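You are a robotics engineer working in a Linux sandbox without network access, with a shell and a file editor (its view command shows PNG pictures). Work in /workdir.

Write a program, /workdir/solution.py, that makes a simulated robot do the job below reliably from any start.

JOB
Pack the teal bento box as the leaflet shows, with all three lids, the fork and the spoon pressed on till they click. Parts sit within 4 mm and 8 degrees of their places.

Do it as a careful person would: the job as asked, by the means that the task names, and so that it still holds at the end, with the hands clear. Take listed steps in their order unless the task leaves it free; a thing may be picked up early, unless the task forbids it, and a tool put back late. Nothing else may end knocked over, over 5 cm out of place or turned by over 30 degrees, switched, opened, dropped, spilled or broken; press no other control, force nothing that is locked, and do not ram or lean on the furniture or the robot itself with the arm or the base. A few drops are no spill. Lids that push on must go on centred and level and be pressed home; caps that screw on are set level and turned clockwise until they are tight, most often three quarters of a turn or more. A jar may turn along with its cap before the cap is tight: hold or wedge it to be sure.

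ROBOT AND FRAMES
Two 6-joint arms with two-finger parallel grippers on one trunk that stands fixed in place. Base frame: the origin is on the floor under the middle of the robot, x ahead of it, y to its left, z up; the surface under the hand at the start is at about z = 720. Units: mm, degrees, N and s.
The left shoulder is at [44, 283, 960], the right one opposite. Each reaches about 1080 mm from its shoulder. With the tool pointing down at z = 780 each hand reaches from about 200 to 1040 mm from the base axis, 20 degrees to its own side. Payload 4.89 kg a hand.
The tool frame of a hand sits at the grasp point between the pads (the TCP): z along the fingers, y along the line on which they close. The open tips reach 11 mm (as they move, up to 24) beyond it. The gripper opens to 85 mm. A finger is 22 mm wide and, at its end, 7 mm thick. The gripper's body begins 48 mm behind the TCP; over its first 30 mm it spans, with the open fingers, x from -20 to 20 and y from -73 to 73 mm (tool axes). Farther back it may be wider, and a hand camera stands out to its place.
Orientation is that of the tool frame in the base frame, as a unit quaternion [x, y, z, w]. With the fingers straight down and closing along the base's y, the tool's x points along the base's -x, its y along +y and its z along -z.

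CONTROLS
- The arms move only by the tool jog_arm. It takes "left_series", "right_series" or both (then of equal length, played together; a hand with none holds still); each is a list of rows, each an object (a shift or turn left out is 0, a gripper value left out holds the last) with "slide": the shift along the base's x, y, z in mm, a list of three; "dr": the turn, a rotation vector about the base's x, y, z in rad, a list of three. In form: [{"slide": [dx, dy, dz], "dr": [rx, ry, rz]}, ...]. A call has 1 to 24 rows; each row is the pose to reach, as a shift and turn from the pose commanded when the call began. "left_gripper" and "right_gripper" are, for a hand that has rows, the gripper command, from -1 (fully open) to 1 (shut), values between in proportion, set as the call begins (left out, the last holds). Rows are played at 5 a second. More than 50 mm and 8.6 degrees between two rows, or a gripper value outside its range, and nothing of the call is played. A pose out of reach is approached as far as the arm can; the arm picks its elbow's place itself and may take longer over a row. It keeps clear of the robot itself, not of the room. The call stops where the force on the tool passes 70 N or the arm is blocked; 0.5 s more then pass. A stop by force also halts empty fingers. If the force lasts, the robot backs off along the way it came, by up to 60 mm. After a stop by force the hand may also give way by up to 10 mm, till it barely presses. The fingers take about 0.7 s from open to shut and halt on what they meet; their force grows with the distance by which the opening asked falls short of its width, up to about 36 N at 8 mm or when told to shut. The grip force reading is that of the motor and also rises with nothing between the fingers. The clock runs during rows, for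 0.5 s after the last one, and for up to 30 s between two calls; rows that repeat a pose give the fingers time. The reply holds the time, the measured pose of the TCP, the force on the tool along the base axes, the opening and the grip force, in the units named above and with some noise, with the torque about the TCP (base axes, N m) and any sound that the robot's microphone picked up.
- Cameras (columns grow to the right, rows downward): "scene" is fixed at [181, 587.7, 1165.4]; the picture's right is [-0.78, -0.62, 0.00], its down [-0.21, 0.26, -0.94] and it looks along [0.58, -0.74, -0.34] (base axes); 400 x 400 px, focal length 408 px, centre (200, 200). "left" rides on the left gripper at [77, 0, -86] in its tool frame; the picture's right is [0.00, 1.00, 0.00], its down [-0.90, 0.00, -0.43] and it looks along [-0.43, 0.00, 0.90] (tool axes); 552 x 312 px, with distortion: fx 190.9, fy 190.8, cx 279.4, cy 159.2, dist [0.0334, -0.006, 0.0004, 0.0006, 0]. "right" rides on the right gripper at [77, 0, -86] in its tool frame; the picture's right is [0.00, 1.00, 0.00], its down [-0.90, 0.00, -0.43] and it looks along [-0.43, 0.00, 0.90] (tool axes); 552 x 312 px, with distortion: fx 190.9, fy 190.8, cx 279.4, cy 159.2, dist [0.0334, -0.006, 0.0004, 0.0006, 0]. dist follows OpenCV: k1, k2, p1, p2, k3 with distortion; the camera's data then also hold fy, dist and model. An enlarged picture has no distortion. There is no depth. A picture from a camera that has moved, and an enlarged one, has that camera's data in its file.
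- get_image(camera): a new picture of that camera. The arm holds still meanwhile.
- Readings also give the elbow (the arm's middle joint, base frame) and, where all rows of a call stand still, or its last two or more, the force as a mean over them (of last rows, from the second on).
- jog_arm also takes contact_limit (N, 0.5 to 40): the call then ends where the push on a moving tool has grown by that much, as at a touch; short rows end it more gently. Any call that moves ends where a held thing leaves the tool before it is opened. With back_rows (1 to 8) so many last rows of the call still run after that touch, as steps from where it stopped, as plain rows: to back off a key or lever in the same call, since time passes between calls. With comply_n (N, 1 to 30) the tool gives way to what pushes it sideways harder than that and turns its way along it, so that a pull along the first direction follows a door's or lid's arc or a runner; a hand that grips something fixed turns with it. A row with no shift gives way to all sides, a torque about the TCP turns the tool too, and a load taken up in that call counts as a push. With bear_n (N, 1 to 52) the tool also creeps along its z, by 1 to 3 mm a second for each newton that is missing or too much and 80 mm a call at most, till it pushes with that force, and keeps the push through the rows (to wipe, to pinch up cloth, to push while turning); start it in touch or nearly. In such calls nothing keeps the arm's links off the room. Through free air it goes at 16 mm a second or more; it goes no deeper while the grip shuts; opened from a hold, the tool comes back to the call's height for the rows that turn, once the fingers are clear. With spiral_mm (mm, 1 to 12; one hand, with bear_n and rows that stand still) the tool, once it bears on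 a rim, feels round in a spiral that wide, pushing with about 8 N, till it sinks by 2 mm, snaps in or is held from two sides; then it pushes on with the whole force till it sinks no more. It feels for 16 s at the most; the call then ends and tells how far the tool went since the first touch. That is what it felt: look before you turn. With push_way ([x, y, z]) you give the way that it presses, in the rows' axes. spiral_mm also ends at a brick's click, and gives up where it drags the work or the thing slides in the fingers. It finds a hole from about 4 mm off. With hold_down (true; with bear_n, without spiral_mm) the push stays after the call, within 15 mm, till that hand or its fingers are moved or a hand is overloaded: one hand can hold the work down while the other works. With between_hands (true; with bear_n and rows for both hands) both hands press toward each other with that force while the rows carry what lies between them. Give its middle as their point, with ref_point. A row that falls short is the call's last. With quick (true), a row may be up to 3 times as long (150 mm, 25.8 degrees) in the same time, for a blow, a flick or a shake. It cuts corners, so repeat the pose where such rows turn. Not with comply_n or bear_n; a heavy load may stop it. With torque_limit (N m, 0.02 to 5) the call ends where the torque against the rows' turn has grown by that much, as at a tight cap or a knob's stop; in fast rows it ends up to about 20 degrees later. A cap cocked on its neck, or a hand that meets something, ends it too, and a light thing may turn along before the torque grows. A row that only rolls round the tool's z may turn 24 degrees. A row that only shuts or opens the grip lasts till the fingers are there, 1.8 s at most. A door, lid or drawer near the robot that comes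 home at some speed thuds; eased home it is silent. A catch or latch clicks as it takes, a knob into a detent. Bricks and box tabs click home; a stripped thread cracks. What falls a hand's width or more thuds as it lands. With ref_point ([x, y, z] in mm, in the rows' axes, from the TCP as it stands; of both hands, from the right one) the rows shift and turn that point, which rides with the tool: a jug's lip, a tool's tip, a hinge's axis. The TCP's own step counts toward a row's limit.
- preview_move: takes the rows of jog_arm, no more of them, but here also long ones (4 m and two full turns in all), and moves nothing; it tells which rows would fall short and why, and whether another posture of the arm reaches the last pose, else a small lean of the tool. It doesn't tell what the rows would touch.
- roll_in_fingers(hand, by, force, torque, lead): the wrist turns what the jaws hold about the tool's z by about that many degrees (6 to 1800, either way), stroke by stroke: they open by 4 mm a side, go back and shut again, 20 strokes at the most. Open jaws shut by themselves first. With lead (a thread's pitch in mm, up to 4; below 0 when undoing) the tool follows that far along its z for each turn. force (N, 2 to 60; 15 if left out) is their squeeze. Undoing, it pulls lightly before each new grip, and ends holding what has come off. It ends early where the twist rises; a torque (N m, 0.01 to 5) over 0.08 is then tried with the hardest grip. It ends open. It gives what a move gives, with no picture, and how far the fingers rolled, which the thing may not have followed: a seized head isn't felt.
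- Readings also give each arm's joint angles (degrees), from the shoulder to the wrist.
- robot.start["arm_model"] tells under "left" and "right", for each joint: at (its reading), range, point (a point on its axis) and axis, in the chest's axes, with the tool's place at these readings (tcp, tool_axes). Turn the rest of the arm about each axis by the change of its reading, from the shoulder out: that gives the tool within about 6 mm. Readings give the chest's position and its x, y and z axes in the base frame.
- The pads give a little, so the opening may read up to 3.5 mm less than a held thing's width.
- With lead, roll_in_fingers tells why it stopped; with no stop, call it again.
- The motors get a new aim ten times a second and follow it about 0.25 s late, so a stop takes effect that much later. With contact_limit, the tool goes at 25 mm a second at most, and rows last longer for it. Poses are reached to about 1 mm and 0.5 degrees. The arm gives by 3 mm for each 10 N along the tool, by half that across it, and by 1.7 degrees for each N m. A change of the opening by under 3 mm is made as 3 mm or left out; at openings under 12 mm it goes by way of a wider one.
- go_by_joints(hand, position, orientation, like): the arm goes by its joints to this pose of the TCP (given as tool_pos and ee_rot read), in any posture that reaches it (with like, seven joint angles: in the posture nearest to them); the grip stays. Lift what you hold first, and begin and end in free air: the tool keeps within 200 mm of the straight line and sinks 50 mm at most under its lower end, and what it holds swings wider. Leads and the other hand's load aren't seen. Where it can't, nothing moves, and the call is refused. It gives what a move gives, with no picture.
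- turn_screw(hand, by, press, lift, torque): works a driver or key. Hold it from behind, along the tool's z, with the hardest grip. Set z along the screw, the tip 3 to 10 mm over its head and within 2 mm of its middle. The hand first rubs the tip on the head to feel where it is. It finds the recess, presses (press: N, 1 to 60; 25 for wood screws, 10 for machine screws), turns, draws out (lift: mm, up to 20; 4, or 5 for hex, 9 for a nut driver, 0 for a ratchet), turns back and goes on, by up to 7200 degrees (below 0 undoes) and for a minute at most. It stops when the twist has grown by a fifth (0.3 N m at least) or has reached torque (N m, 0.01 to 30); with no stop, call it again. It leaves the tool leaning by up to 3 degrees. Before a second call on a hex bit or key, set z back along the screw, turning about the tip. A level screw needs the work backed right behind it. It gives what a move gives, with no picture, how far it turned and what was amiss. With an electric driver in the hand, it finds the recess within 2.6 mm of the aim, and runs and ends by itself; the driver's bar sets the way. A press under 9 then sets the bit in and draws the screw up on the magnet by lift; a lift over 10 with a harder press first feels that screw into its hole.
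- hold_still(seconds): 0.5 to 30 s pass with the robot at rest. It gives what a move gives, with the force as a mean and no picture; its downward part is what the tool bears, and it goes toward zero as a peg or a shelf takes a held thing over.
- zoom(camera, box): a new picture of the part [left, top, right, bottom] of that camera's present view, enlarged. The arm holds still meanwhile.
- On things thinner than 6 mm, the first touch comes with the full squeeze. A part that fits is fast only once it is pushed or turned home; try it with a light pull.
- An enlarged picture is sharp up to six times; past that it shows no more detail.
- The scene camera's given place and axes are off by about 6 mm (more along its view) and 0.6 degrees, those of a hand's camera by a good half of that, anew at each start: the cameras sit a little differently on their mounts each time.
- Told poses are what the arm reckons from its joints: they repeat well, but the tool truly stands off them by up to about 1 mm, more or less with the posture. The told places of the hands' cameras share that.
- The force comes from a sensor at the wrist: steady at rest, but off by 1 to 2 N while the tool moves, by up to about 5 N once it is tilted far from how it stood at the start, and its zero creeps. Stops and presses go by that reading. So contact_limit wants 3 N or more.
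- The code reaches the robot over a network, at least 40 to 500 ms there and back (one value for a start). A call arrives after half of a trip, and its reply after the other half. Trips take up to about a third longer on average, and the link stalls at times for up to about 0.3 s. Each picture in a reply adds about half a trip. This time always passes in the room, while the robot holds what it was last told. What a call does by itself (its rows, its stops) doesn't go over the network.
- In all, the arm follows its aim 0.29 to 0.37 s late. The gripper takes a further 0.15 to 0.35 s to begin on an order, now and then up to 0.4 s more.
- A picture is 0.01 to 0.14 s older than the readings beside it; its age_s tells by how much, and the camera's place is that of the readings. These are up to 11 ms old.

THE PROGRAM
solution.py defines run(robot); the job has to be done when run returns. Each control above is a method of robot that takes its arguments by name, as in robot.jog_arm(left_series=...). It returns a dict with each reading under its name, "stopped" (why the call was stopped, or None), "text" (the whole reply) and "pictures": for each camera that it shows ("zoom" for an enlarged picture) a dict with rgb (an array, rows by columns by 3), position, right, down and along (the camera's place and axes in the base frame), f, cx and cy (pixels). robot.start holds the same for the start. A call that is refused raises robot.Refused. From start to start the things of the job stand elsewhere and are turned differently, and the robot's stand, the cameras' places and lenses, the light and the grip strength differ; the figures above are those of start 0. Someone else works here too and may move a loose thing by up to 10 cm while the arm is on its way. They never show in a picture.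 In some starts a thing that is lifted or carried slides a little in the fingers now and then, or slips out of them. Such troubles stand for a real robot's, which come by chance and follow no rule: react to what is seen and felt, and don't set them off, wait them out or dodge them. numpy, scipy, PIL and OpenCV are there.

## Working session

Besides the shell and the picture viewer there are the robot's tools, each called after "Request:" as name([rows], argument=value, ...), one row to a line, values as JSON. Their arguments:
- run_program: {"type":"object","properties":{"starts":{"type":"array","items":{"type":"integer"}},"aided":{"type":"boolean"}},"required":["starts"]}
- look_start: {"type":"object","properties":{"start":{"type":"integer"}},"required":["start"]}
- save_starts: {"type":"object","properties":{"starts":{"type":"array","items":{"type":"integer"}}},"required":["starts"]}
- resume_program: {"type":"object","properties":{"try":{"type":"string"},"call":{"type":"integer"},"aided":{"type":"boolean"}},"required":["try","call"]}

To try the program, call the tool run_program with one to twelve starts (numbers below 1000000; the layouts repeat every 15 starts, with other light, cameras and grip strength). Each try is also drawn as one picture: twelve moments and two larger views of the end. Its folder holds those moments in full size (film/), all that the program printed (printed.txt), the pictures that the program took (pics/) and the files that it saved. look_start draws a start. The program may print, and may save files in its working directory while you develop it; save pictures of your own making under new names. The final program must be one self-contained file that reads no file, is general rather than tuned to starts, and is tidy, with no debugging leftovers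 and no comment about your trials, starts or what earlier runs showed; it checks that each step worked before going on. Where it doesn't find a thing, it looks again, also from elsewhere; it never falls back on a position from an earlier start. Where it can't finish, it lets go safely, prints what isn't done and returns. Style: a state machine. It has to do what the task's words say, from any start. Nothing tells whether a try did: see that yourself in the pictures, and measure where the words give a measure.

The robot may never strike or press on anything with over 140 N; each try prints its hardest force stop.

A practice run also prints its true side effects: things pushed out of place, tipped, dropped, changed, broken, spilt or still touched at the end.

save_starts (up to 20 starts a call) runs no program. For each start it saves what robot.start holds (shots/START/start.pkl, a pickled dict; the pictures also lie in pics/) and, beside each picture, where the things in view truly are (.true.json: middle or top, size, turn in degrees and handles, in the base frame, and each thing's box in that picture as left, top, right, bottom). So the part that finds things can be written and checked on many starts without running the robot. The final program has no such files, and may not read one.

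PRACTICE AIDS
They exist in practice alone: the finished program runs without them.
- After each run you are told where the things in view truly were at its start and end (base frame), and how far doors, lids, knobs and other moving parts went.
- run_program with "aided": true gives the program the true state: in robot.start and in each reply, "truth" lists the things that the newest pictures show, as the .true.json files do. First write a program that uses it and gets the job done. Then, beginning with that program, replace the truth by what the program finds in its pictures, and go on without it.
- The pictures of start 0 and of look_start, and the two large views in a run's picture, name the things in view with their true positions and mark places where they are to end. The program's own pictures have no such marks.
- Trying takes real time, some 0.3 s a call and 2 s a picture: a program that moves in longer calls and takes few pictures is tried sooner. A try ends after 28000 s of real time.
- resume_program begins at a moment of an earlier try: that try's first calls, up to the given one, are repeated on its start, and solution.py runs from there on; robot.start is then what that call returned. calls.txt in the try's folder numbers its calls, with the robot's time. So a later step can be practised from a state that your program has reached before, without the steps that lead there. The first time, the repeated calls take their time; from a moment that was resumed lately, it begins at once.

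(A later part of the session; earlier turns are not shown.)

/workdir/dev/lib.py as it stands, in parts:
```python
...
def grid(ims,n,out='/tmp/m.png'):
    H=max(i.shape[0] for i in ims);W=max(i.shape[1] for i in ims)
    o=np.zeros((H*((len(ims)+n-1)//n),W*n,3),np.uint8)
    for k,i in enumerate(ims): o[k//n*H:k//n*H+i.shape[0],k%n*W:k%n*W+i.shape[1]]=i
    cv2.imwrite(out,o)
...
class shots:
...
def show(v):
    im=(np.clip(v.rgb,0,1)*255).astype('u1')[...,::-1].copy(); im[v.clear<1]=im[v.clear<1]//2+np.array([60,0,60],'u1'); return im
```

```bash
cd /workdir && cat src/e_plan.py
```

```text
# ---------------------------------------------------------------------------------------------
# Planning
# ---------------------------------------------------------------------------------------------

HOVER = 45.0
AMPLE_ROOM = 14.0
# How much wider than a thing the jaws stand at the least, to take it, to let it go and to pass it on.
TAKING_GAP, LEAVING_GAP, PASSING_GAP = 5.0, 3.5, 16.0
# A push begins this far from a thing, at need over its edge, and goes on for so many steps of this length.
RUN_UPS, PUSH_COUNTS, PUSH_STEP = (18, 11, 6, 1, -6), (2, 4, 6, 9), 7.0
# It is made with the shut fingers, or with one of the open ones.
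PUSH_OPENINGS = (0, 44)
# The leaflet leans back behind the board. It is kept clear of as if it were a stair with these heights.
LEAFLET_STEPS = (-9, 20, 45, 65, 80, 100, 130, 180, 240, 300)


class Prism:
    """The space under a convex body."""

    def __init__(self, body):
        corners = cv2.convexHull(body[:, :2].astype(np.float32))
        corners = cv2.approxPolyDP(corners, 0.2, True)[:, 0].astype(float)
        normals = unit(np.roll(corners, -1, axis=0) - corners)[:, ::-1] * (1, -1)
        self.normals = normals * np.sign(normals[0] @ (corners[0] - corners.mean(axis=0)))
        self.offsets = np.sum(self.normals * corners, axis=1)
        self.low, self.high, self.top = corners.min(axis=0), corners.max(axis=0), body[:, 2].max()

    def near(self, balls, reach):
        """The numbers of the balls that come within `reach` of it from the side, and their distances."""
        x, y, _, radius = balls.T
        reach = reach + radius
        index = np.flatnonzero((x > self.low[0] - reach) & (x < self.high[0] + reach)
                               & (y > self.low[1] - reach) & (y < self.high[1] + reach))
        return index, (balls[index, :2] @ self.normals.T - self.offsets).max(axis=1) - radius[index]


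class Terrain:
    """All that stands on and around the table."""

    def __init__(self, board, box, things):
        self.board = board
        ground = [block((-1500, 1500), (-1500, 1500), (TABLE_Z - BOARD_Z,)), block(*BOARD, (0,))]
        neighbours = [block((-400, 600), (side * 520, side * 1200), (120,)) for side in (1, -1)]
        leaflet = [apply(shift(x=157) @ turn("z", about), block((0.55 * low, 400), (-255, 255), (high,)))
                   for low, high in zip(LEAFLET_STEPS, LEAFLET_STEPS[1:]) for about in (7, -7)]
        bodies = [apply(board, body) for body in ground + neighbours + leaflet + fixtures()]
        bodies += [apply(box, body) for body in box_solids()] + [body for thing in things for body in thing.bodies()]
        self.prisms = [Prism(body) for body in bodies]

    def room(self, balls, ample=AMPLE_ROOM):
        """How far each ball (x, y, z, radius) is, sideways, from all that reaches up to it."""
        flat = balls.reshape(-1, 4)
        order = np.argsort(flat[:, 2] - flat[:, 3])
        flat = np.asfortranarray(flat[order])
        bottoms, room = flat[:, 2] - flat[:, 3], np.full(len(flat), ample)
        for prism in self.prisms:
            index, gaps = prism.near(flat[:np.searchsorted(bottoms, prism.top + 0.5)], ample)
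            room[order[index]] = np.minimum(room[order[index]], gaps)
        return room.reshape(balls.shape[:-1])

    def lift_for(self, balls, room):
        """How far the balls must rise to pass over all that lies within `room` of them."""
        flat = np.asfortranarray(balls.reshape(-1, 4))
        lift = -np.inf
        for prism in self.prisms:
            index, gaps = prism.near(flat, room)
            close = flat[index[gaps < room]]
            lift = max(lift, np.max(prism.top - close[:, 2] + close[:, 3], initial=-np.inf))
        return lift

    def height(self, points):
        """The height of the highest thing under or over each point."""
        flat = np.asfortranarray(np.insert(points.reshape(-1, 3), 3, 0, axis=1))
        heights = np.full(len(flat), -np.inf)
        for prism in self.prisms:
            index, gaps = prism.near(flat, 0.0)
            heights[index[gaps < 0]] = np.maximum(heights[index[gaps < 0]], prism.top)
        return heights.reshape(points.shape[:-1])

    def sunk(self, level):
        """How far a level that must be the board's was measured too low."""
        depth = self.board[2, 3] - level
        return depth if 0 < depth < 4 else 0.0

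    def shows(self, points, eye):
        """Which points can be seen from the eye."""
        rays = points[:, None] + np.arange(2, 120, 2.0)[:, None] * unit(eye - points)[:, None]
        return self.room(np.insert(rays + 2 * UP, 3, 0, axis=2), 1.0).min(axis=1) > 0.5


@cache
def jaw_pose(width, low, top, tilt):
    """The tool pose, tilted about y, whose pads reach down to `low` and meet the faces at x = 0."""
    pose = turn("y", tilt) @ DOWN
    pose[2, 3] = low - apply(pose, block((-11, 11), (0,), (tip_of(width),)))[:, 2].min()
    pad = apply(pose, block(np.linspace(-11, 11, 23), (0,), tip_of(width) - np.arange(0, 36)))
    pose[0, 3] = -pad[pad[:, 2] <= top, 0].mean()
    return pose


@cache
def tools_for(kind, hold):
    """The tool poses of a hold in the frame that the thing rests in, and what each costs."""
    axis = shift(z=hold.width / 2)
    options = [(shift(station) @ axis @ turn("x", roll) @ inverse(axis) @ turn("z", about) @ shift(*offset)
                @ jaw_pose(hold.width, hold.low, hold.top, tilt),
                hold.cost + math.hypot(station - hold.stations[0], offset[0]) / min(kind.radius / 6, 15))
               for station, roll, about, offset, tilt in product(hold.stations, hold.rolls, hold.turns, hold.offsets, hold.tilts)]
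    return [np.array(column) for column in zip(*options)]


def rate_poses(side, poses, opening, terrain):
    """For each tool pose: what it costs to go down to it with the jaws so open, and the room around them."""
    _, first, back = np.unique(np.round(poses.reshape(-1, 16) + 1e-4, 2) + 0.0, axis=0, return_index=True,
                               return_inverse=True)
    poses = poses[first]
    reach = np.minimum(spare_reach(side, poses), spare_reach(side, shift(z=HOVER) @ poses))
    roll = np.abs(roll_of(side, poses))
    tilt = tilt_of(poses)
    able = (reach > 5) & (roll < ROLL_LIMIT) & (tilt < 62)
    rooms = np.zeros(len(poses))
    rooms[able] = terrain.room(robot_balls(side, poses[able], jaw_opening(opening))).min(axis=1)
    costs = 18 / np.maximum(rooms + 0.3, 0.3) + (tilt / 22) ** 2 + np.maximum(35 - reach, 0) / 10 + (roll / 170) ** 2
    return np.where(rooms > 0.2, costs, np.inf)[back.ravel()], rooms[back.ravel()]


@dataclass
class Move:
    """One hand's way of taking a thing and bringing it to `place`.

    That is its seat, unless it is `staged` on a free spot or passed to the other hand's `onward` move.
    """
    cost: float
    side: int
    grasp: np.ndarray
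    width: float
    room: float
    place: np.ndarray
    sink: float = 0.0
    staged: bool = False
    onward: "Move" = None


def cheapest(moves):
    return min(filter(None, moves), key=lambda move: move.cost, default=None)


def takings(kind, pose, side, terrain):
    """For each hold of the thing, the moves by which the hand can take it from the pose or leave it there."""
    rest, frame = resting_frame(kind, pose)
    frame[2, 3] += terrain.sunk(frame[2, 3])
    for rank, hold in enumerate(rest.holds):
        tools, base = tools_for(kind, hold)
        costs, rooms = rate_poses(side, frame @ tools, hold.width + TAKING_GAP, terrain)
        moves = [Move(cost, side, grasp, hold.width, room, pose, hold.sink)
                 for cost, grasp, room in zip(costs + base + 4 * rank, inverse(pose) @ frame @ tools, rooms) if cost < np.inf]
        if moves:
            yield moves


def taking_cost(kind, pose, terrain):
    """What the easiest way to take the thing costs."""
    moves = cheapest(move for side in (1, -1) for moves in takings(kind, pose, side, terrain) for move in moves)
    return moves.cost if moves else np.inf


def plan_setting(moves, places, terrain):
    """The best of the moves, all by one hand and one hold, to end at one of the places; or None."""
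    tools = np.array(places)[:, None] @ np.array([move.grasp for move in moves])
    costs = rate_poses(moves[0].side, tools.reshape(-1, 4, 4), moves[0].width + LEAVING_GAP, terrain)[0]
    costs = costs.reshape(len(places), -1) + [move.cost for move in moves]
    where, which = np.unravel_index(np.argmin(costs), costs.shape)
    return replace(moves[which], cost=costs.min(), place=places[where]) if costs.min() < np.inf else None


def plan_direct(kind, pose, places, terrain):
    """The best single move of a thing from its pose to one of the places, or None."""
    return cheapest(plan_setting(moves, places, terrain) for side in (1, -1) for moves in takings(kind, pose, side, terrain))


def plan_slide(thing, place, terrain):
    """The best move that takes hold of the thing and slides it to a place close by, or None."""
    return cheapest(replace(move, place=place) for side in (1, -1) for moves in takings(thing.kind, thing.pose, side, terrain)
                    for move in moves if spare_reach(side, shift(z=HOVER) @ place @ move.grasp) > 10)


def hands_clear(first, second):
    """Whether the grippers of two moves keep apart, each also while it is open and drawn back."""
    def balls(move, opening, backs):
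        own = gripper_balls(round(jaw_opening(move.width + opening)))[::2]
        return np.vstack([np.column_stack([apply(move.grasp @ shift(z=-back), own[:, :3]), own[:, 3]]) for back in backs])

    for backs in ((0,), (30, 60)):
        for moving, still in ((first, second), (second, first)):
            one, other = balls(moving, PASSING_GAP, backs), balls(still, 0, (0,))
            if np.min(cdist(one[:, :3], other[:, :3]) - one[:, 3:] - other[:, 3]) < 9:
                return False
    return True


def plan_meeting(kind, first, second, terrain):
    """The first move, ending in front of the box with both hands leaning alike toward the thing; or None."""
    down, apart = unit(first.grasp[:3, 2] + second.grasp[:3, 2]), unit(first.grasp[:3, 2] - second.grasp[:3, 2])
    axes = np.array([first.side * np.cross(apart, down), -first.side * apart, -down])
    middle = shift(*-(first.grasp + second.grasp)[:3, 3] / 2)
    options = list(product((0, 60, -60), (70, 100, 130, 160), (0, 15, -15, 30, -30)))
    poses = np.array([shift(terrain.board[0, 3] - 140, y, BOARD_Z + z) @ turn("z", about) @ pose_of(rotation=axes) @ middle
                      for y, z, about in options])
    costs = sum(rate_poses(move.side, poses @ move.grasp, move.width + PASSING_GAP, terrain)[0] for move in (first, second))
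    costs += [z / 30 + abs(about) / 10 for _, z, about in options]
    costs[[terrain.lift_for(np.insert(apply(pose, kind.skin), 3, 0, axis=1), 15.0) > -15 for pose in poses]] = np.inf
    if costs.min() == np.inf:
        return None
    return replace(first, cost=first.cost + second.cost + costs.min() / 2, place=poses[np.argmin(costs)], onward=second)


def plan_passed(kind, pose, place, terrain):
    """The best move in which one hand takes the thing and the other takes it over and sets it down, or None."""
    moves = []
    for side in (1, -1):
        firsts, seconds = sum(takings(kind, pose, side, terrain), []), sum(takings(kind, place, -side, terrain), [])
        if firsts and seconds:
            cosines = np.array([move.grasp[:3, 2] for move in firsts]) @ np.array([move.grasp[:3, 2] for move in seconds]).T
            costs = np.add.outer([move.cost for move in firsts], [move.cost for move in seconds])
            fitting = np.argwhere((cosines > -0.45) & (cosines < 0.55))
            pairs = ((firsts[one], seconds[other]) for one, other in fitting[np.argsort(costs[tuple(fitting.T)])[:5000]])
            moves += [plan_meeting(kind, *pair, terrain) for pair in islice((pair for pair in pairs if hands_clear(*pair)), 4)]
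    return cheapest(moves)


@cache
def fingertips(turns, rolls=(0,), opening=0):
    """Tool poses, turned, tilted and rolled, in which the tips of the shut fingers, or of one finger, stand on the origin."""
    half, middle = (3.5, opening / 2 + 3.5) if opening else (7, 0)
    return np.array([shift(z=half * abs(math.sin(math.radians(roll)))) @ turn("z", about) @ turn("x", roll)
                     @ jaw_pose(opening, 0, 0.2, tilt) @ shift(y=middle) for about, tilt, roll in product(turns, TILTS[:9], rolls)])


def plan_press(spot, side, terrain):
    """The best tool pose to bear on the spot with the shut fingers, or None."""
    tools = shift(*spot) @ fingertips(ANY_WAY)
    costs = rate_poses(side, shift(z=1) @ tools, 0, terrain)[0]
    return tools[np.argmin(costs)] if costs.min() < np.inf else None


def room_around(kind, poses, terrain):
    """How far each point of the thing is from the neighbours, in each of the poses."""
    points = kind.skin @ np.swapaxes(poses[..., :3, :3], -1, -2) + poses[..., None, :3, 3]
    points[..., 2] = np.maximum(points[..., 2], points[..., 2].min() + 6)
    return terrain.room(np.insert(points, 3, 1, axis=-1), 45.0)


def pushed(kind, pose, contact, step, terrain):
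    """The poses that a thing slides through while a point of it is pushed on step by step, and the room around them.

    It swings as it goes, unless a neighbour keeps it straight.
    """
    spread = np.var(apply(pose, kind.skin)[:, :2], axis=0).sum()
    swinging, straight = [pose], [shift(*(number * step)) @ pose for number in range(max(PUSH_COUNTS) + 1)]
    for number in range(max(PUSH_COUNTS)):
        point = contact + number * step
        arm = (point - apply(swinging[-1], kind.middle)) * (1, 1, 0)
        about = spin(np.cross(arm, step) / (spread + arm @ arm))
        swinging.append(pose_of(point + step, about) @ shift(*-point) @ swinging[-1])
    poses = np.array([swinging, straight])
    rooms = room_around(kind, poses, terrain)
    kept = int(np.sum(rooms[0, :5] < 0) > np.sum(rooms[1, :5] < 0) + 4)
    return poses[kept], rooms[kept]


def plan_stroke(frame, length, terrain, crowded):
    """The best hand, opening and tool pose to come down at the frame, in the crowded terrain, and go on along its x."""
    strokes = []
    for side, opening in product((1, -1), PUSH_OPENINGS):
        tools, costs = frame @ fingertips((0, 90, 180, 270), (0, 12, -12, 24, -24), opening), 0
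        for along in np.linspace(0, length, 5):
            if len(tools):
                moved = shift(*(along * frame[:3, 0])) @ tools
                costs = np.maximum(costs, rate_poses(side, moved, opening, terrain if along else crowded)[0])
                tools, costs = tools[costs < 40], costs[costs < 40]
        strokes += [(cost + opening / 8, side, opening, tool) for cost, tool in zip(costs, tools)]
    return min(strokes, key=lambda stroke: stroke[0])[1:] if strokes else None


def plan_push(kind, pose, run_up, terrain, crowded, chance):
    """The best move in which the fingers push the thing into the open, or None. They begin clear of all that is `crowded`.

    It costs what it will then cost to take the thing. By `chance` it is not the same move each time.
    """
    points = apply(pose, kind.skin)
    points[:, 2] += terrain.sunk(points[:, 2].min())
    rim = points[ConvexHull(points[:, :2]).vertices]
    low, high = points[:, 2].min(), points[:, 2].max()
    options = []
    for (contact, outward), about in product(zip(*walk(rim, rim[:, :2], kind.radius / 6)), ANY_WAY):
        frame = shift(*contact[:2]) @ turn("z", heading(terrain.board) + about) @ shift(-run_up)
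        if outward @ frame[:2, 0] > -0.9:
            continue
        ground = max(low, terrain.height(apply(frame, block((-3, 3), (-6, 6), (0,)))).max())
        if ground > high - max(2, (high - low) / 6):
            continue
        poses, rooms = pushed(kind, pose, contact, PUSH_STEP * frame[:3, 0], terrain)
        overlaps = np.maximum.accumulate(np.sum(rooms < 0, axis=1))
        ends = (inverse(terrain.board) @ poses @ shift(*kind.middle))[:, :2, 3]
        astray = np.abs(ends - np.clip(ends, *np.transpose(BOARD))).max(axis=1)
        swings = np.array([np.linalg.norm(turn_between(pose, one)) for one in poses])
        gains = (rooms.mean(axis=1) + np.percentile(rooms, 75, axis=1)) / 2 - astray / 4 - 6 * swings ** 2
        level = ground + min((high - ground) / 4, 4) if run_up > 9 else max(ground + 0.7, (low + high) / 2)
        options += [(gains[count] + chance.normal(0, 0.7), shift(z=level) @ frame, count, poses[count])
                    for count in PUSH_COUNTS if overlaps[count] <= overlaps[0] + 2 and astray[count] <= max(astray[0], 25)]
    moves = []
    for _, frame, count, end in sorted(options, key=lambda option: -option[0])[:60]:
        length = max(run_up - 7, 0) + count * PUSH_STEP
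        stroke = len(moves) < 12 and plan_stroke(frame, length, terrain, crowded)
        if stroke:
            side, opening, tool = stroke
            moves.append(Move(taking_cost(kind, end, terrain), side, inverse(pose) @ tool, opening, high - frame[2, 3],
                              shift(*(length * frame[:3, 0])) @ pose, 5 * (high - frame[2, 3] < 6)))
    return min(moves, key=lambda move: round(min(move.cost, 60) / 3), default=None)


def staging_places(kind, pose, terrain):
    """Poses on free spots of the board in which the thing lies as it does in the given pose."""
    lopsided = kind.turns is not ROUND or 10 < lean(pose) < 170
    rests = [turn("z", about) @ kind.settled(pose) for about in (range(0, 360, 45) if lopsided else (0,))]
    (front, back), (right, left) = BOARD
    edge = min(kind.radius + 10, 65)
    grid = block(np.arange(front + edge, back - edge, 12), np.arange(right + edge, left - edge, 12), (0,))
    grid = apply(terrain.board, grid[np.any(np.abs(grid[:, :2]) > OPEN_BOX.points[:, :2].max(axis=0) + edge, axis=1)])
    places = []
    for rest in rests:
        footprint = np.unique((apply(rest, kind.shell) * (1, 1, 0)).round(1), axis=0)
        room = terrain.room(np.insert(grid[:, None] + footprint + 10 * UP, 3, 8, axis=2), 30.0).min(axis=1)
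        for _ in range(3 if lopsided else 6):
            if room.max() > 0:
                spot = grid[np.argmax(room - 0.005 * np.abs(grid[:, 1]))]
                places.append(shift(*spot) @ rest)
                room[np.linalg.norm(grid - spot, axis=1) < 90] = 0
    return places


def alike(kind, places):
    return [place @ turn("z", about) for place in places for about in kind.turns]


def plan_staged(kind, pose, spots, terrain):
    """The best move of a thing to one of the free spots, where it is let go as low as the fingers allow; or None."""
    for height in (0, 3, 6, 11):
        move = cheapest(plan_direct(kind, pose, alike(kind, [shift(z=height) @ spot]), terrain) for spot in spots)
        if move:
            return replace(move, staged=True)
    return None


def plan_aside(kind, pose, terrain):
    """The best move of a thing to any free spot, where it lies as it does now; or None."""
    spots = [spot for spot in staging_places(kind, resting_frame(kind, pose)[0].pose, terrain) if distance(spot, pose) > 60]
    return plan_staged(kind, pose, spots[::1 + len(spots) // 9], terrain)


def plan_tipped(kind, pose, terrain):
    """The best move that lays a round thing where it can be stood up, or a lid so that it topples upright; or None."""
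    spots = [spot for spot in staging_places(kind, turn("y", 72) if kind is POT_LID else LYING, terrain) if kind is POT_LID
             or plan_direct(kind, spot, alike(kind, [shift(*spot[:2, 3], terrain.board[2, 3])]), terrain)]
    return plan_staged(kind, pose, spots[::1 + len(spots) // 12], terrain)


def plan_move(kind, pose, place, terrain):
    """The best next move toward the place, or None.

    It goes straight there or by way of a free spot. Failing that, a round thing that is not upright
    is tipped, and any other thing is passed from hand to hand.
    """
    moves = [plan_direct(kind, pose, alike(kind, [place]), terrain)]
    if moves[0] and moves[0].cost < 15:
        return moves[0]
    spots = [] if kind is DIVIDER else staging_places(kind, kind.rests[0].pose, terrain)
    onward = [(plan_direct(kind, spot, alike(kind, [place]), terrain), spot) for spot in spots]
    onward = sorted((pair for pair in onward if pair[0]), key=lambda pair: pair[0].cost)[:10]
    for second, spot in onward:
        first = plan_staged(kind, pose, [spot], terrain)
        if first:
            costs = sorted([first.cost, second.cost])
            moves.append(replace(first, cost=costs[1] + 0.2 * costs[0] + 4 + first.place[2, 3] - spot[2, 3]))
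    if any(moves):
        return cheapest(moves)
    if kind.turns is not ROUND:
        return plan_passed(kind, pose, place, terrain)
    return plan_tipped(kind, pose, terrain) if lean(pose) > (125 if kind is PICK else 45) else None
```

```bash
cd /workdir && sed -n 1,172p src/f_hand.py; sed -n 195,210p src/f_hand.py
```

```text
# ---------------------------------------------------------------------------------------------
# A hand with its camera
# ---------------------------------------------------------------------------------------------

class Blocked(Exception):
    """A move did not end where it should."""


class Hand:
    """One arm: its readings, its moves and its pictures.

    `held` is the part between its fingers, with its pose in the tool frame. `board` is the board's
    frame as this arm's joints tell it.
    """

    def __init__(self, robot, name):
        self.robot, self.name = robot, name
        self.side = 1 if name == "left" else -1
        self.lens = robot.start["pictures"][name]
        self.view_size = np.array(np.shape(self.lens["rgb"])[1::-1])
        self.mount, self.white, self.board, self.held = np.zeros(7), None, None, None
        self.heard_click = False
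        self.read(robot.start)

    def read(self, reply):
        rotation = Rotation.from_quat(reply[self.name + "_ee_rot"]).as_matrix()
        self.pose = pose_of(reply[self.name + "_tool_pos"], rotation)
        self.width = float(np.clip(reply[self.name + "_grip_width"], 0, FULLY_OPEN + 1))
        self.force = np.array(reply[self.name + "_contact_force"])
        self.squeeze = reply[self.name + "_grasp_force"]

    def listen(self, reply):
        self.heard_click |= any(word in sound for sound in re.findall("heard:.*", reply["text"]) for word in ("snap", "click"))

    @property
    def load(self):
        """Points around what the hand carries, in the tool frame."""
        return apply(self.held.pose, self.held.kind.shell) if self.held else np.zeros((0, 3))

    def play(self, poses, opening=None, **options):
        """Moves through the poses; returns why the move was stopped, or None."""
        if opening is not None:
            options[self.name + "_gripper"] = float(np.clip(1 - 2 * opening / FULLY_OPEN, -1, 1))
        poses = [row for start, end in zip([self.pose] + poses, poses) for row in rows_between(start, end, math.ceil(
            max(distance(start, end) / 48, np.linalg.norm(turn_between(start, end)) / 0.146, 1)))]
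        for first in range(0, len(poses), 24):
            rows = [{"slide": (pose[:3, 3] - self.pose[:3, 3]).tolist(), "dr": turn_between(self.pose, pose).tolist()}
                    for pose in poses[first:first + 24]]
            reply = self.robot.jog_arm(**{self.name + "_series": rows}, **options)
            self.read(reply)
            self.listen(reply)
            if reply["stopped"]:
                return reply["stopped"]
        return None

    def grip(self, opening):
        if self.play([self.pose] * 4, opening):
            self.play([self.pose] * 4, opening)

    def grips(self, kind, width):
        """Whether the jaws bear on a thing of that kind and width."""
        return self.squeeze > 0.5 and max(width - kind.give - 7.5, 1.2) < self.width < width + min(width / 2, 3)

    def take(self, thing, move):
        """Shuts the jaws on the thing, and tells whether they have it. A soft one is pinched as lightly as will do."""
        kind = thing.kind
        for tighter in (0, 1.2, 2.4) if kind.give else (10,):
            self.grip(move.width - kind.give - tighter)
            if self.grips(kind, move.width):
                self.held = Thing(kind, inverse(self.pose) @ thing.pose)
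                self.held.pose[1, 3] = inverse(move.grasp)[1, 3]
                return True
            self.grip(jaw_opening(move.width + TAKING_GAP))
        return False

    def let_go(self, opening):
        self.held = None
        self.grip(opening)

    def slide(self, goal, step=25.0, **options):
        """Moves in a straight line and settles there."""
        return self.play(straight_path(self.side, self.pose, goal, step) + [goal], **options)

    def within_reach(self, pose, spare=4.0):
        """The pose, drawn level toward the shoulder as far as it takes to reach it."""
        inward = shift(*(2 * unit((SHOULDER * (1, self.side, 1) - pose[:3, 3]) * (1, 1, 0))))
        for _ in range(200):
            if spare_reach(self.side, pose) >= spare:
                break
            pose = inward @ pose
        return pose

    def path_through(self, corners, step=40.0):
        return [row for start, end in zip(corners, corners[1:]) for row in straight_path(self.side, start, end, step)]

    def level_for(self, corners, terrain, opening):
        """The height of the TCP at which the hand and its load clear all along the way, seen or not."""
        rows = np.array(corners[:1] + self.path_through(corners, 20.0))
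        rows[:, 2, 3] = 0
        carried = np.insert(np.vstack([apply(row, self.load) for row in rows]), 3, 0, axis=1)
        balls = np.vstack([robot_balls(self.side, rows, opening).reshape(-1, 4), carried])
        return max(terrain.lift_for(balls, 12.0), BOARD_Z + 36 - np.min(balls[:, 2] - balls[:, 3])) + 12.0

    def above(self, pose, terrain, opening):
        """The pose, raised clear of all around it."""
        level = self.level_for([pose], terrain, opening)
        return self.within_reach(shift(z=max(level - pose[2, 3], 25)) @ pose)

    def travel(self, goal, terrain, opening=None):
        """Goes up, across and down to the goal."""
        routes = []
        for back in (0, 70, 140):
            detour = [shift(x=-back) @ self.pose, shift(x=-back) @ goal] if back else []
            corners = [self.pose] + detour + [goal]
            level = self.level_for(corners, terrain, max(self.width, opening or 0))
            routes.append((max(level, self.pose[2, 3], goal[2, 3]) + back / 10, level, corners))
        _, level, corners = min(routes, key=lambda route: route[0])
        high = [self.within_reach(shift(z=max(level - corner[2, 3], 0)) @ corner) for corner in corners]
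        rows = []
        for leg in ([self.pose, high[0]], high, [high[-1], goal]):
            if distance(leg[0], leg[-1]) > 2 or leg is high:
                rows += [self.within_reach(row, 1.0) for row in self.path_through(leg) + [leg[-1]]]
        stopped = self.play(rows + [goal], opening)
        if stopped or distance(self.pose, goal) > 5:
            raise Blocked(stopped or "the hand fell short of its goal")

    def feel_to(self, goal, *stops):
        """Goes by the stops to the goal, unless it touches something; returns how far short of the goal it ended."""
        self.play(self.path_through([self.pose, *stops, goal], 5.0) + [goal], contact_limit=6)
        return distance(self.pose, goal)

    def come_down(self, tool, terrain, opening, sink=0.0):
        """Goes over and down to the tool pose, the last stretch square to the jaws; tells whether it got there.

        It goes on by `sink` unless it touches the ground.
        """
        near = shift(*(25 * unit(UP - tool[2, 1] * tool[:3, 1]))) @ tool
        self.travel(self.above(shift(*(near - tool)[:2, 3]) @ tool, terrain, opening), terrain, opening)
        return self.feel_to(shift(z=-sink) @ tool, near) < 3 + sink

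    def push_down(self, goal, force, firm=True):
        """Pushes slowly to the goal, if firm on against it, with that force; returns how far above it it ended."""
        beyond = shift(z=(-0.6 * force - 3) * firm) @ goal
        step = max(0.8, distance(self.pose, beyond) / 22.5)
        self.play(straight_path(self.side, self.pose, beyond, step)[:24], contact_limit=force)
        return self.pose[2, 3] - goal[2, 3]

    def rise(self, height):
        stopped = self.slide(self.within_reach(shift(z=height) @ self.pose), 20.0)
        if stopped:
            raise Blocked(stopped)

    def peer(self, eye, target, terrain, roll=None, opening=FULLY_OPEN):
        """Brings the camera to look at the target from the eye, or from as near it as the arm gets."""
        roll = roll_of(self.side, self.pose) if roll is None else roll
        inward = 20 * unit((SHOULDER * (1, self.side, 1) - eye) * (1, 1, 0))
        options = []
        for steps in range(16):
            place = eye + steps * inward
            camera = frame_along(place, target - place + (1e-3, 0, 0))
            poses = np.array([camera @ turn("z", about) @ inverse(CAMERA) for about in range(0, 360, 10)])
            rolls, tilts = roll_of(self.side, poses), tilt_of(poses)
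            able = (spare_reach(self.side, poses) > 25) & (np.abs(rolls) < ROLL_LIMIT) & (tilts < 60)
            able &= terrain.room(robot_balls(self.side, poses, FULLY_OPEN) - (0, 0, 20, 0)).min(axis=1) >= AMPLE_ROOM
            costs = steps + np.abs(rolls - roll) / 30 + (tilts / 45) ** 2
            options += list(zip(costs[able], poses[able]))
        if not options:
            raise Blocked("there is no way to look at that spot")
        self.travel(min(options, key=lambda option: option[0])[1], terrain, opening)

            if np.all((pixels > 0) & (pixels < self.view_size)):
                break
            pose = self.within_reach(shift(*(8 * pose[:2, 0]), 10) @ pose)
        return pose

    def look_at(self, points):
        """A picture that shows the points as large as it can."""
        pixels = self.pixels_of(points, self.pose)
        low, high = np.clip([pixels.min(axis=0), pixels.max(axis=0)], 0, self.view_size)
        half = np.clip(np.max((high - low + 8) / self.view_size), 0.2, 0.8) * self.view_size / 2
        middle = np.clip((low + high) / 2, half, self.view_size - half)
        return self.picture(*(middle - half), *(middle + half))
```

```bash
cd /workdir && grep -E "search#" runs/030_start239/log.txt | sed -n '2p;6p;11p' ; grep -E "search#" runs/030_start223/log.txt | tail -6 | head -2; sed -n 161,227p src/d_parts.py
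```

```text
 151      search#1 [50, 51, 52, 53] m 0.99 fit#40
 239      search#5 [82, 83, 84, 85] m 0.98 fit#100
 351      search#10 [122, 123, 124, 125] m 0.99 fit#180
 757      search#10 [242, 243, 244, 245] m 0.98 fit#777
 799      search#11 [255, 256, 257, 258] m 0.99 fit#857
def big_lid():
    plate = block((-117.8, 117.8), (-82.8, 82.8), (0, 10.8))
    tray = [wall + (0, -TRAY_Y, 0) for wall in frame_walls(64.3, 27.4, 2.7, (11, 16.6))]
    clips = [block((x - 4, x + 4), (y - 10.5, y + 10.5), (11, 25)) for x in (-18, 46) for y in (FORK_Y, SPOON_Y)]
    outline = Outline(("lime",), [plate], [rectangle((-61.7, 61.7), (-TRAY_Y - 24.7, -TRAY_Y + 24.7), 16.6)])
    return Kind("big lid", outline, [Rest(UPRIGHT, [Hold(12, 15, 34, spread_out(15, 2))])],
                solids=[plate, block((-45, 45), (-6, 6), (11, 35))] + tray + clips)


def ice_pack():
    outline = Outline(("blue",), [rounded_block((-60, 60), (-22.9, 22.9), (0, 17.8), 3.2)])
    rests = [Rest(UPRIGHT, [Hold(46, 7.5, 16, spread_out(15, 2))]), Rest(ON_SIDE, [Hold(18, 24, 44, spread_out(15, 3))])]
    return Kind("ice pack", outline, rests, (0, 180), reversible=True)


def cutlery(name, colour, head):
    handle = rounded_block((-25.5, 63), (-6.45, 6.45), (0, 9.2), 3)
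    off_ground = Hold(13, 1.2, 8, (13, 5, 22, -8, 34, -19, 46, 57))
    rests = [Rest(UPRIGHT, [Hold(13, -1.5, 8, (13, 5, 22)), off_ground]),
             Rest(OVERTURNED, [Hold(13, 1.2, 8, (13, -7, 34, -19, 46, 57))])]
    axis = head[:, 1].max()
    rests += [Rest(turn("x", about), [Hold(9.2, axis + low, axis + 5, (13, -7, 34, -19, 46, 57)) for low in (-3, 0.5)]) for about in (90, -90)]
    return Kind(name, Outline((colour,), [handle, head]), rests)


def open_box():
    walls = [Hold(3, 41.5, RIM, (-77.5, 77.5), LENGTHWISE), Hold(3, 41.5, RIM, offsets=((0, 112.5), (0, -112.5)))]
    return Kind("box", BOX, [Rest(UPRIGHT, walls)])


TRAY_Y, FORK_Y, SPOON_Y = 49.1, 32.0, 64.0
OPEN_BOX, BIG_LID, ICE_PACK = open_box(), big_lid(), ice_pack()
DIVIDER, POT_LID, WRAP, PICK = divider(), pot_lid(), wrap(), pick()
PEPPER_POT, TOFU_POT = pot("pepper pot", "pepper", "orange"), pot("tofu pot", "tofu", "sage")
CARROT_CUP, BROCCOLI_CUP = cup("carrot cup", "yellow", "orange"), cup("broccoli cup", "green")
FORK = cutlery("fork", "orange", np.array([(x, side * y, z) for x, y in ((-25.5, 6.5), (-35, 10.6), (-62.6, 10.6))
                                           for side in (1, -1) for z in (4, 6.3)]))
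SPOON = cutlery("spoon", "pink", np.vstack([circle(1, 9) * (19, 13.1, 1), circle(1, 2) * (10, 7, 1)]) - (44.4, 0, 0))


@dataclass(eq=False)
class Thing:
    """One part, where it was last seen: from `afar` or from close by. Of a `vague` one only the spot is known.

    `shifts` counts how often it was moved out of another's way.
    """
    kind: Kind
    pose: np.ndarray
    vague: bool = False
    packed: bool = False
    afar: bool = False
    shifts: int = 0

    @property
    def middle(self):
        return apply(self.pose, self.kind.middle)

    def bodies(self):
        return [apply(self.pose, solid) for solid in self.kind.solids]


def resting_frame(kind, pose):
    """The rest that is nearest to the thing's pose, and the frame, level or not, in which it rests so."""
    downhill = math.degrees(math.atan2(-pose[2, 1], -pose[2, 0]))
    options = [(rest, pose @ turn("z", about) @ inverse(rest.pose))
               for rest in kind.rests for about in ((downhill,) if kind.turns is ROUND else kind.turns)]
    return max(options, key=lambda option: option[1][2, 2])
```

```bash
cd /workdir && python - <<'E'
import sys; sys.path.insert(0,'/workdir/dev')
from lib import *
ims=[]
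for run,ns in (('030_start239',(50,51,53)),('030_start223',(242,244,245))):
    V=shots(run); ims+=[show(V[n]) for n in ns]
grid(ims,3)
E
cat dev/t13.py
```

```text
import sys,time,os; sys.path.insert(0,'/workdir/dev')
from t11 import *
class R: start={'pictures':{n:dict(rgb=np.zeros((312,552,3))) for n in('left','right')},**{n+k:v for n in('left','right') for k,v in dict(_ee_rot=[0,1,0,0],_tool_pos=[0,0,0],_grip_width=85,_contact_force=[0,0,0],_grasp_force=0).items()}}
def packer(st):
    P=Packer(R); P.box=st['box']
    for h in P.hands.values(): h.board=st['board']
    P.things=[Thing(globals()[k],p,v,q) for k,p,v,q in st['things']]; P.use=lambda side:None
    for s in P.steps:
        if s.base is None or s.base.thing:
            s.thing=next((t for t in P.things if t.packed and t.kind is s.kind and distance(t.pose,P.home_of(s))<40),None)
    P.step=P.next_step(); return P
import lib; ENDS=[]; _tc=lib.taking_cost
def _tc2(k,p,t): c=_tc(k,p,t); ENDS.append((c,p)); return c
lib.taking_cost=_tc2
def go(P,tag,n=7):
    out=[]; t0=time.time()
    for _ in range(n):
        nxt=P.choose()
        if nxt==P.plan: nxt=nxt()
        if nxt==P.make_room: ENDS.clear(); nxt=nxt()
        m=P.move; th=P.thing
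        if nxt==P.push:
            end=next(p for c,p in ENDS[1:] if c==m.cost); out.append('push %s -> %s %.0fdeg c%.0f t%.0f'%((m.place-th.pose)[:2,3].round(),(apply(end,th.kind.middle)-th.middle)[:2].round(),np.degrees(turn_between(th.pose,end)[2]),m.cost,lean(th.pose@m.grasp@DOWN))); th.pose=end; P.step.pushes+=1
        elif nxt==P.slide_box:
            top=P.box_top(); out.append('SLIDE %s c%.0f at %s t%.0f'%((m.place-top.pose)[:2,3].round(),m.cost,m.grasp[:3,3].round(),tilt_of(top.pose@m.grasp))); P.box_stands_at(m.place@inverse(top.pose)@P.box)
        elif nxt in(P.sight,P.grasp):
            out.append('%s%s c%.0f w%.0f r%.1f t%.0f/%.0f%s'%(th.kind.name[:6],' PASS' if m.onward else ' staged(%.0f)'%lean(m.place)*m.staged,m.cost,m.width,m.room,lean(th.pose@m.grasp@DOWN),lean(m.place@m.grasp@DOWN),''))
            if not m.staged: out.append('OK'); break
            th.pose=levelled(th.kind,m.place,P.levels())
        else: out.append(nxt.__name__); break
    print(tag,'%.0fs'%(time.time()-t0),' | '.join(out),flush=True)
if __name__=='__main__':
  for a in sys.argv[1:]:
    run,i=a.split(':'); run=run if '_' in run else '026_start'+run; s,kind,others,raw,T=case(run,int(i))
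    st=[x for x in pk(run,'states') if x['call']<=s['call']][-1]; P=packer(dict(st,board=s['board'],box=s['box']))
    views=[without_lookalikes(v,kind,others,True) for v in raw]
    r=search_pose(kind,s['spot'],views,Terrain(s['board'],s['box'],others),s['levels'],s['hints'])
    P.things=[t for t in P.things if not t.vague and (t.kind is not kind or np.linalg.norm(t.middle-T['centre'])>30)]+[Thing(kind,r.pose)]; P.inspected=True; P.thing=P.things[-1]
    for o in P.things[:-1]:
        if not o.packed and np.linalg.norm(o.middle-P.thing.middle)<kind.radius+35: a0=o.middle; P.follow(o,raw); print('  follow',o.kind.name,o.middle-a0)
    for q in P.steps: q.pushes=2*('nopush' in os.environ)
    go(P,'%s %s e%.1f lean %.0f/%.0f m%.2f'%(a,kind.name,np.linalg.norm(P.things[-1].middle-T['centre']),lean(r.pose),T['tilt'],r.match))
```

View /tmp/m.png

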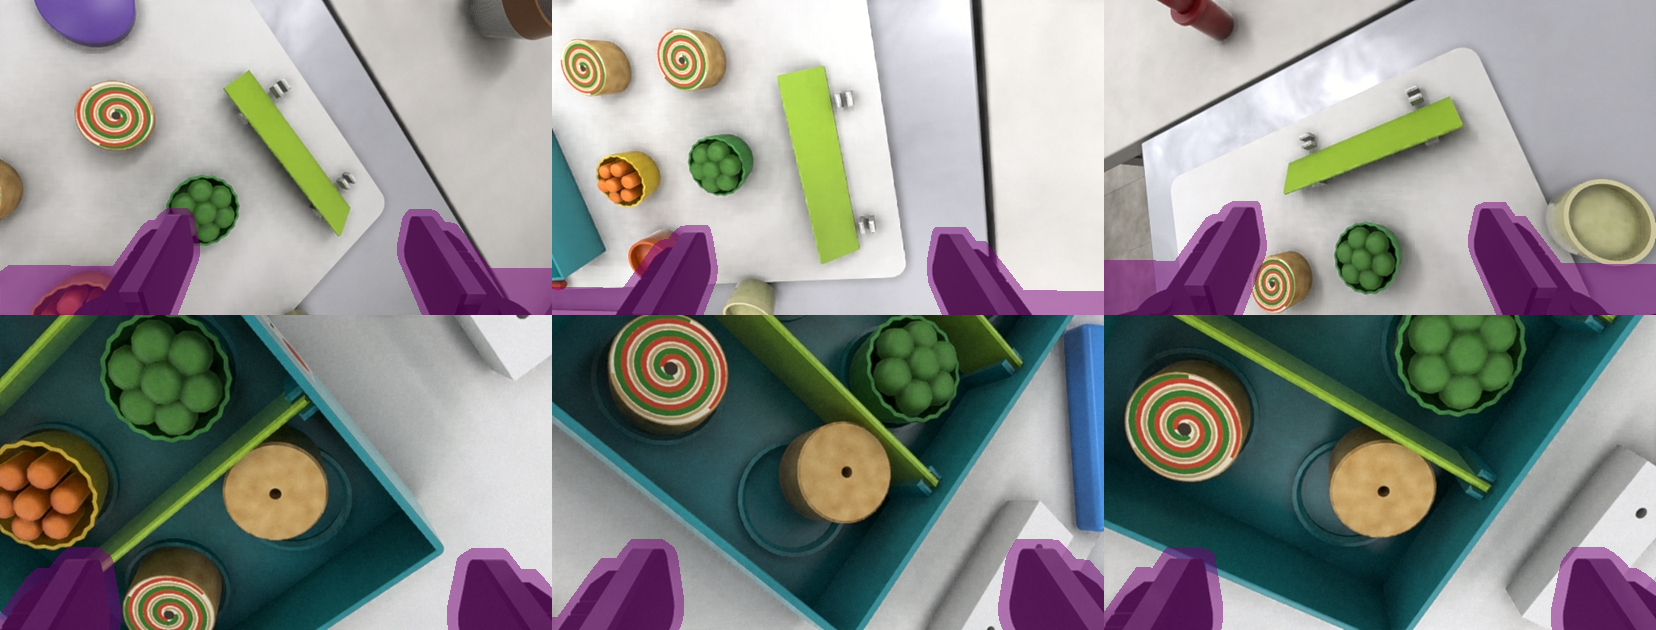

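```bash
cd /workdir && sed -n 135,149p src/d_parts.py; sed -n 200,300p src/g_find.py; grep -h "examined wrap" runs/02[5-9]*/log.txt runs/030*/log.txt | awk '{$1="";print}' | sed -E 's/\[[^]]*\]//g' | sort | uniq -c
```

```text
def cup(name, *colours):
    body, food = turned_body((20.3, 0), (24, 25.4)), turned_body((19, 25), (17, 36))
    rests = [Rest(UPRIGHT, [Hold(47.5, 13, 25, turns=ANY_WAY)]),
             Rest(LYING, [Hold(47.5, 13, 34, (3,)), Hold(36, 20, 42, turns=LENGTHWISE)]),
             Rest(OVERTURNED, [Hold(47, 6, 20, turns=ANY_WAY)])]
    return Kind(name, Outline(colours, [body], vague=[food]), rests, ROUND, [body, food], give=5)


def wrap():
    rests = [Rest(UPRIGHT, [Hold(42, 10, 25, turns=ANY_WAY)]),
             Rest(LYING, [Hold(42, 11, 32, (2,)), Hold(25.5, 18, 41, turns=LENGTHWISE)])]
    return Kind("wrap", Outline(("warm",), [turned_body((20.8, 0), (20.9, 25.5))]), rests, ROUND, reversible=True, give=3)


            matrix, target = matrix + off_ray, target + (off_ray + 1e-4 * np.eye(3) / len(self.sights)) @ point
        return np.linalg.solve(matrix, target)

    def misfit(self, poses):
        """Roughly in mm: how far the thing sticks out of the blobs, falls short of them, sinks in or floats."""
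        points = self.kind.skin @ np.swapaxes(poses[:, :3, :3], 1, 2) + poses[:, None, :3, 3]
        heights = points[..., 2] - self.ground(points)
        total = np.zeros(len(poses))
        for view, scale, outside, floor, reach, _ in self.sights:
            pixels = view.project(points)
            seen = points[..., 2] > view.sample(floor, pixels) - 4
            total += 3 * np.mean(np.where(seen, np.minimum(view.sample(outside, pixels), 12), 0.2), axis=1)
            total += np.mean(np.clip((reach - (pixels @ self.WAYS.T).max(axis=1)) / scale, 0, 12), axis=1)
        sunk, floating = np.clip(-heights - 4, 0, 6).mean(axis=1), np.clip(heights.min(axis=1) - 2, 0, 15)
        return total / len(self.sights) + 2 * sunk + 0.15 * floating

    def best_poses(self, count):
        """Lets a crowd of poses creep toward a better fit; returns the best that differ from each other."""
        def strewn(poses, mm, degrees):
            turns = Rotation.from_rotvec(random.normal(0, math.radians(degrees), (len(poses), 3))).as_matrix()
            moved = poses.copy()
            moved[:, :3, :3] = turns @ poses[:, :3, :3]
            moved[:, :3, 3] += (poses - moved)[:, :3, :3] @ self.kind.middle + random.normal(0, mm, (len(poses), 3))
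            return moved

        random = np.random.default_rng(0)
        crowd = strewn(np.repeat(shift(*(self.middle() - self.kind.middle))[None], 4000, axis=0), 3, 360)
        crowd = crowd[np.argsort(self.misfit(crowd))[:60]]
        for size in np.geomspace(7, 0.4, 16):
            brood = np.stack([crowd] + [strewn(crowd, size, min(2.2 * size, 70 * size / self.kind.radius)) for _ in range(24)])
            misfits = self.misfit(brood.reshape(-1, 4, 4)).reshape(brood.shape[:2])
            crowd = brood[misfits.argmin(axis=0), np.arange(len(crowd))]
        best = []
        for pose in crowd[np.argsort(misfits.min(axis=0))]:
            gaps = [cdist(apply(pose, self.kind.skin), apply(other, self.kind.skin)).min(axis=1).mean() for other in best]
            if len(best) < count and min(gaps, default=np.inf) > 0.14 * self.kind.radius:
                best.append(pose)
        return best


def wrong_way_up(kind, pose, views):
    """Whether the views belie a pot lid's pose: its top is plain, while its underside has a rim."""
    if kind is not POT_LID or abs(pose[2, 2]) < 0.4:
        return False
    upright = pose[2, 2] > 0
    rings = apply(pose, [circle(radius, 9.5 * upright) for radius in (21.5, 22.5, 23.5, 24.5, 25.3)])
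    values = np.hstack([view.sample(view.hsv[..., 2], view.project(rings)) for view in views])
    return upright == (np.median(np.ptp(values, axis=0) / (values.max(axis=0) + 0.01)) > 0.15)


def search_pose(kind, spot, views, terrain, levels, hints=()):
    """The fit of a thing that lies at one of the hinted poses, or else anyhow near the spot; or None."""
    likeness = Likeness(kind, spot, views, terrain)
    if not likeness.sights:
        return None
    hinted = [measure(kind, hint, views, terrain, [hint[2, 3]], 4.0) for hint in hints]
    hinted = [one for one in hinted if one.match > 0.4 and colour_share(kind, one.pose, views, terrain) > 0.8]
    flips = [UPRIGHT, OVERTURNED] + [turn("z", 180), turn("y", 180)] * (kind is BIG_LID)
    starts = [kind.turned(pose, flip) for pose in likeness.best_poses(4) for flip in flips
              if not (kind.reversible or kind is BIG_LID) or (pose @ flip)[2, 2] >= 0]
    fits = [measure(kind, start, views, terrain, levels, 4.0) for start in starts]
    misfits = likeness.misfit(np.array([one.pose for one in hinted + fits]))
    scores = [one.match - misfit / 8 + 0.02 * one.pose[2, 2] - 0.6 * wrong_way_up(kind, one.pose, views) + 0.2 * (number < len(hinted))
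              for number, (one, misfit) in enumerate(zip(hinted + fits, misfits))]
    best = int(np.argmax(scores))
    return (hinted + fits)[best] if scores[best] > 0.15 or best < len(hinted) else None


CELL = 2.0


def footprint(bodies, shape, origin):
    """The cells that the bodies cover, seen from above, in a map that begins at `origin`."""
    cells = np.zeros(shape, np.uint8)
    for body in bodies:
        corners = np.round(16 * (body[:, :2] - origin)[:, ::-1] / CELL).astype(np.int32)
        cv2.fillConvexPoly(cells, cv2.convexHull(corners), 1, shift=4)
    return cells


def widened(cells, margin):
    return cv2.dilate(cells, np.ones((2 * margin + 1,) * 2, np.uint8))


@cache
def stencils(kind):
    """The poses in which a thing is laid out about the origin, each with a filter that answers to it."""
    half = math.ceil(kind.radius / CELL) + 5
    found = []
    for about in range(0, 360, 15) if kind is PICK else range(0, min(360 // len(kind.turns), 180), 6):
        pose = turn("z", about) @ kind.rests[0].pose
        inside = footprint([apply(pose, body) for body in kind.outline.bodies], (2 * half + 1,) * 2, -half * CELL)
        ring = widened(inside, 4) - inside
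        found.append((pose, (inside / inside.sum() - 0.6 * ring / ring.sum()).astype(np.float32)))
    return found


class TableMap:
    """The table seen from above, put together from several views."""

    def __init__(self, views, board, box, things):
      4  examined wrap judge  lean 0 TRUE
      1  examined wrap judge  lean 0 TRUE pinwheel wrap  0 -104.0
      2  examined wrap judge  lean 0 TRUE pinwheel wrap  0 -110.0
      1  examined wrap judge  lean 0 TRUE pinwheel wrap  0 -111.0
      1  examined wrap judge  lean 0 TRUE pinwheel wrap  0 -112.0
      1  examined wrap judge  lean 0 TRUE pinwheel wrap  0 -118.0
      1  examined wrap judge  lean 0 TRUE pinwheel wrap  0 -119.0
      1  examined wrap judge  lean 0 TRUE pinwheel wrap  0 -120.0
      1  examined wrap judge  lean 0 TRUE pinwheel wrap  0 -13.0
      1  examined wrap judge  lean 0 TRUE pinwheel wrap  0 -14.0
      1  examined wrap judge  lean 0 TRUE pinwheel wrap  0 -146.0
      1  examined wrap judge  lean 0 TRUE pinwheel wrap  0 -149.0
      1  examined wrap judge  lean 0 TRUE pinwheel wrap  0 -5.0
      1  examined wrap judge  lean 0 TRUE pinwheel wrap  0 -6.0
      1  examined wrap judge  lean 0 TRUE pinwheel wrap  0 -7.0
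      1  examined wrap judge  lean 0 TRUE pinwheel wrap  0 -77.0
      1  examined wrap judge  lean 0 TRUE pinwheel wrap  0 -8.0
      1  examined wrap judge  lean 0 TRUE pinwheel wrap  0 -97.0
      1  examined wrap judge  lean 0 TRUE pinwheel wrap  0 134.0
      1  examined wrap judge  lean 0 TRUE pinwheel wrap  0 137.0
      1  examined wrap judge  lean 0 TRUE pinwheel wrap  0 142.0
      1  examined wrap judge  lean 0 TRUE pinwheel wrap  0 160.0
      1  examined wrap judge  lean 0 TRUE pinwheel wrap  0 30.0
      1  examined wrap judge  lean 0 TRUE pinwheel wrap  0 46.0
      1  examined wrap judge  lean 0 TRUE pinwheel wrap  0 75.0
      1  examined wrap judge  lean 0 TRUE pinwheel wrap  0 81.0
      1  examined wrap judge  lean 0 TRUE pinwheel wrap  0 85.0
      1  examined wrap judge  lean 0 TRUE pinwheel wrap  0 86.0
      1  examined wrap judge  lean 0 TRUE pinwheel wrap  0 87.0
      1  examined wrap judge  lean 0 TRUE pinwheel wrap  0 9.0
      5  examined wrap judge  lean 0 TRUE pinwheel wrap  180 -68.0
      1  examined wrap judge  lean 0 TRUE pinwheel wrap  180 -72.0
      1  examined wrap judge  lean 0 TRUE pinwheel wrap  180 61.0
      1  examined wrap judge  lean 0 TRUE pinwheel wrap  180 77.0
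      1  examined wrap judge  lean 10 TRUE pinwheel wrap  170 173.0
      1  examined wrap judge  lean 9 TRUE pinwheel wrap  170 -83.0
      2  examined wrap judge  lean 90 TRUE pinwheel wrap  90 -1.0
      1  examined wrap judge  lean 90 TRUE pinwheel wrap  90 0.0
      1  examined wrap judge  lean 90 TRUE pinwheel wrap  90 179.0
      1  examined wrap survey  lean 0 TRUE green bento lid  0 83.0
      1  examined wrap survey  lean 0 TRUE pinwheel wrap  0 137.0
      1  examined wrap survey  lean 1 TRUE green bento lid  0 95.0
      1  examined wrap survey  lean 2 TRUE green bento lid  0 95.0
```

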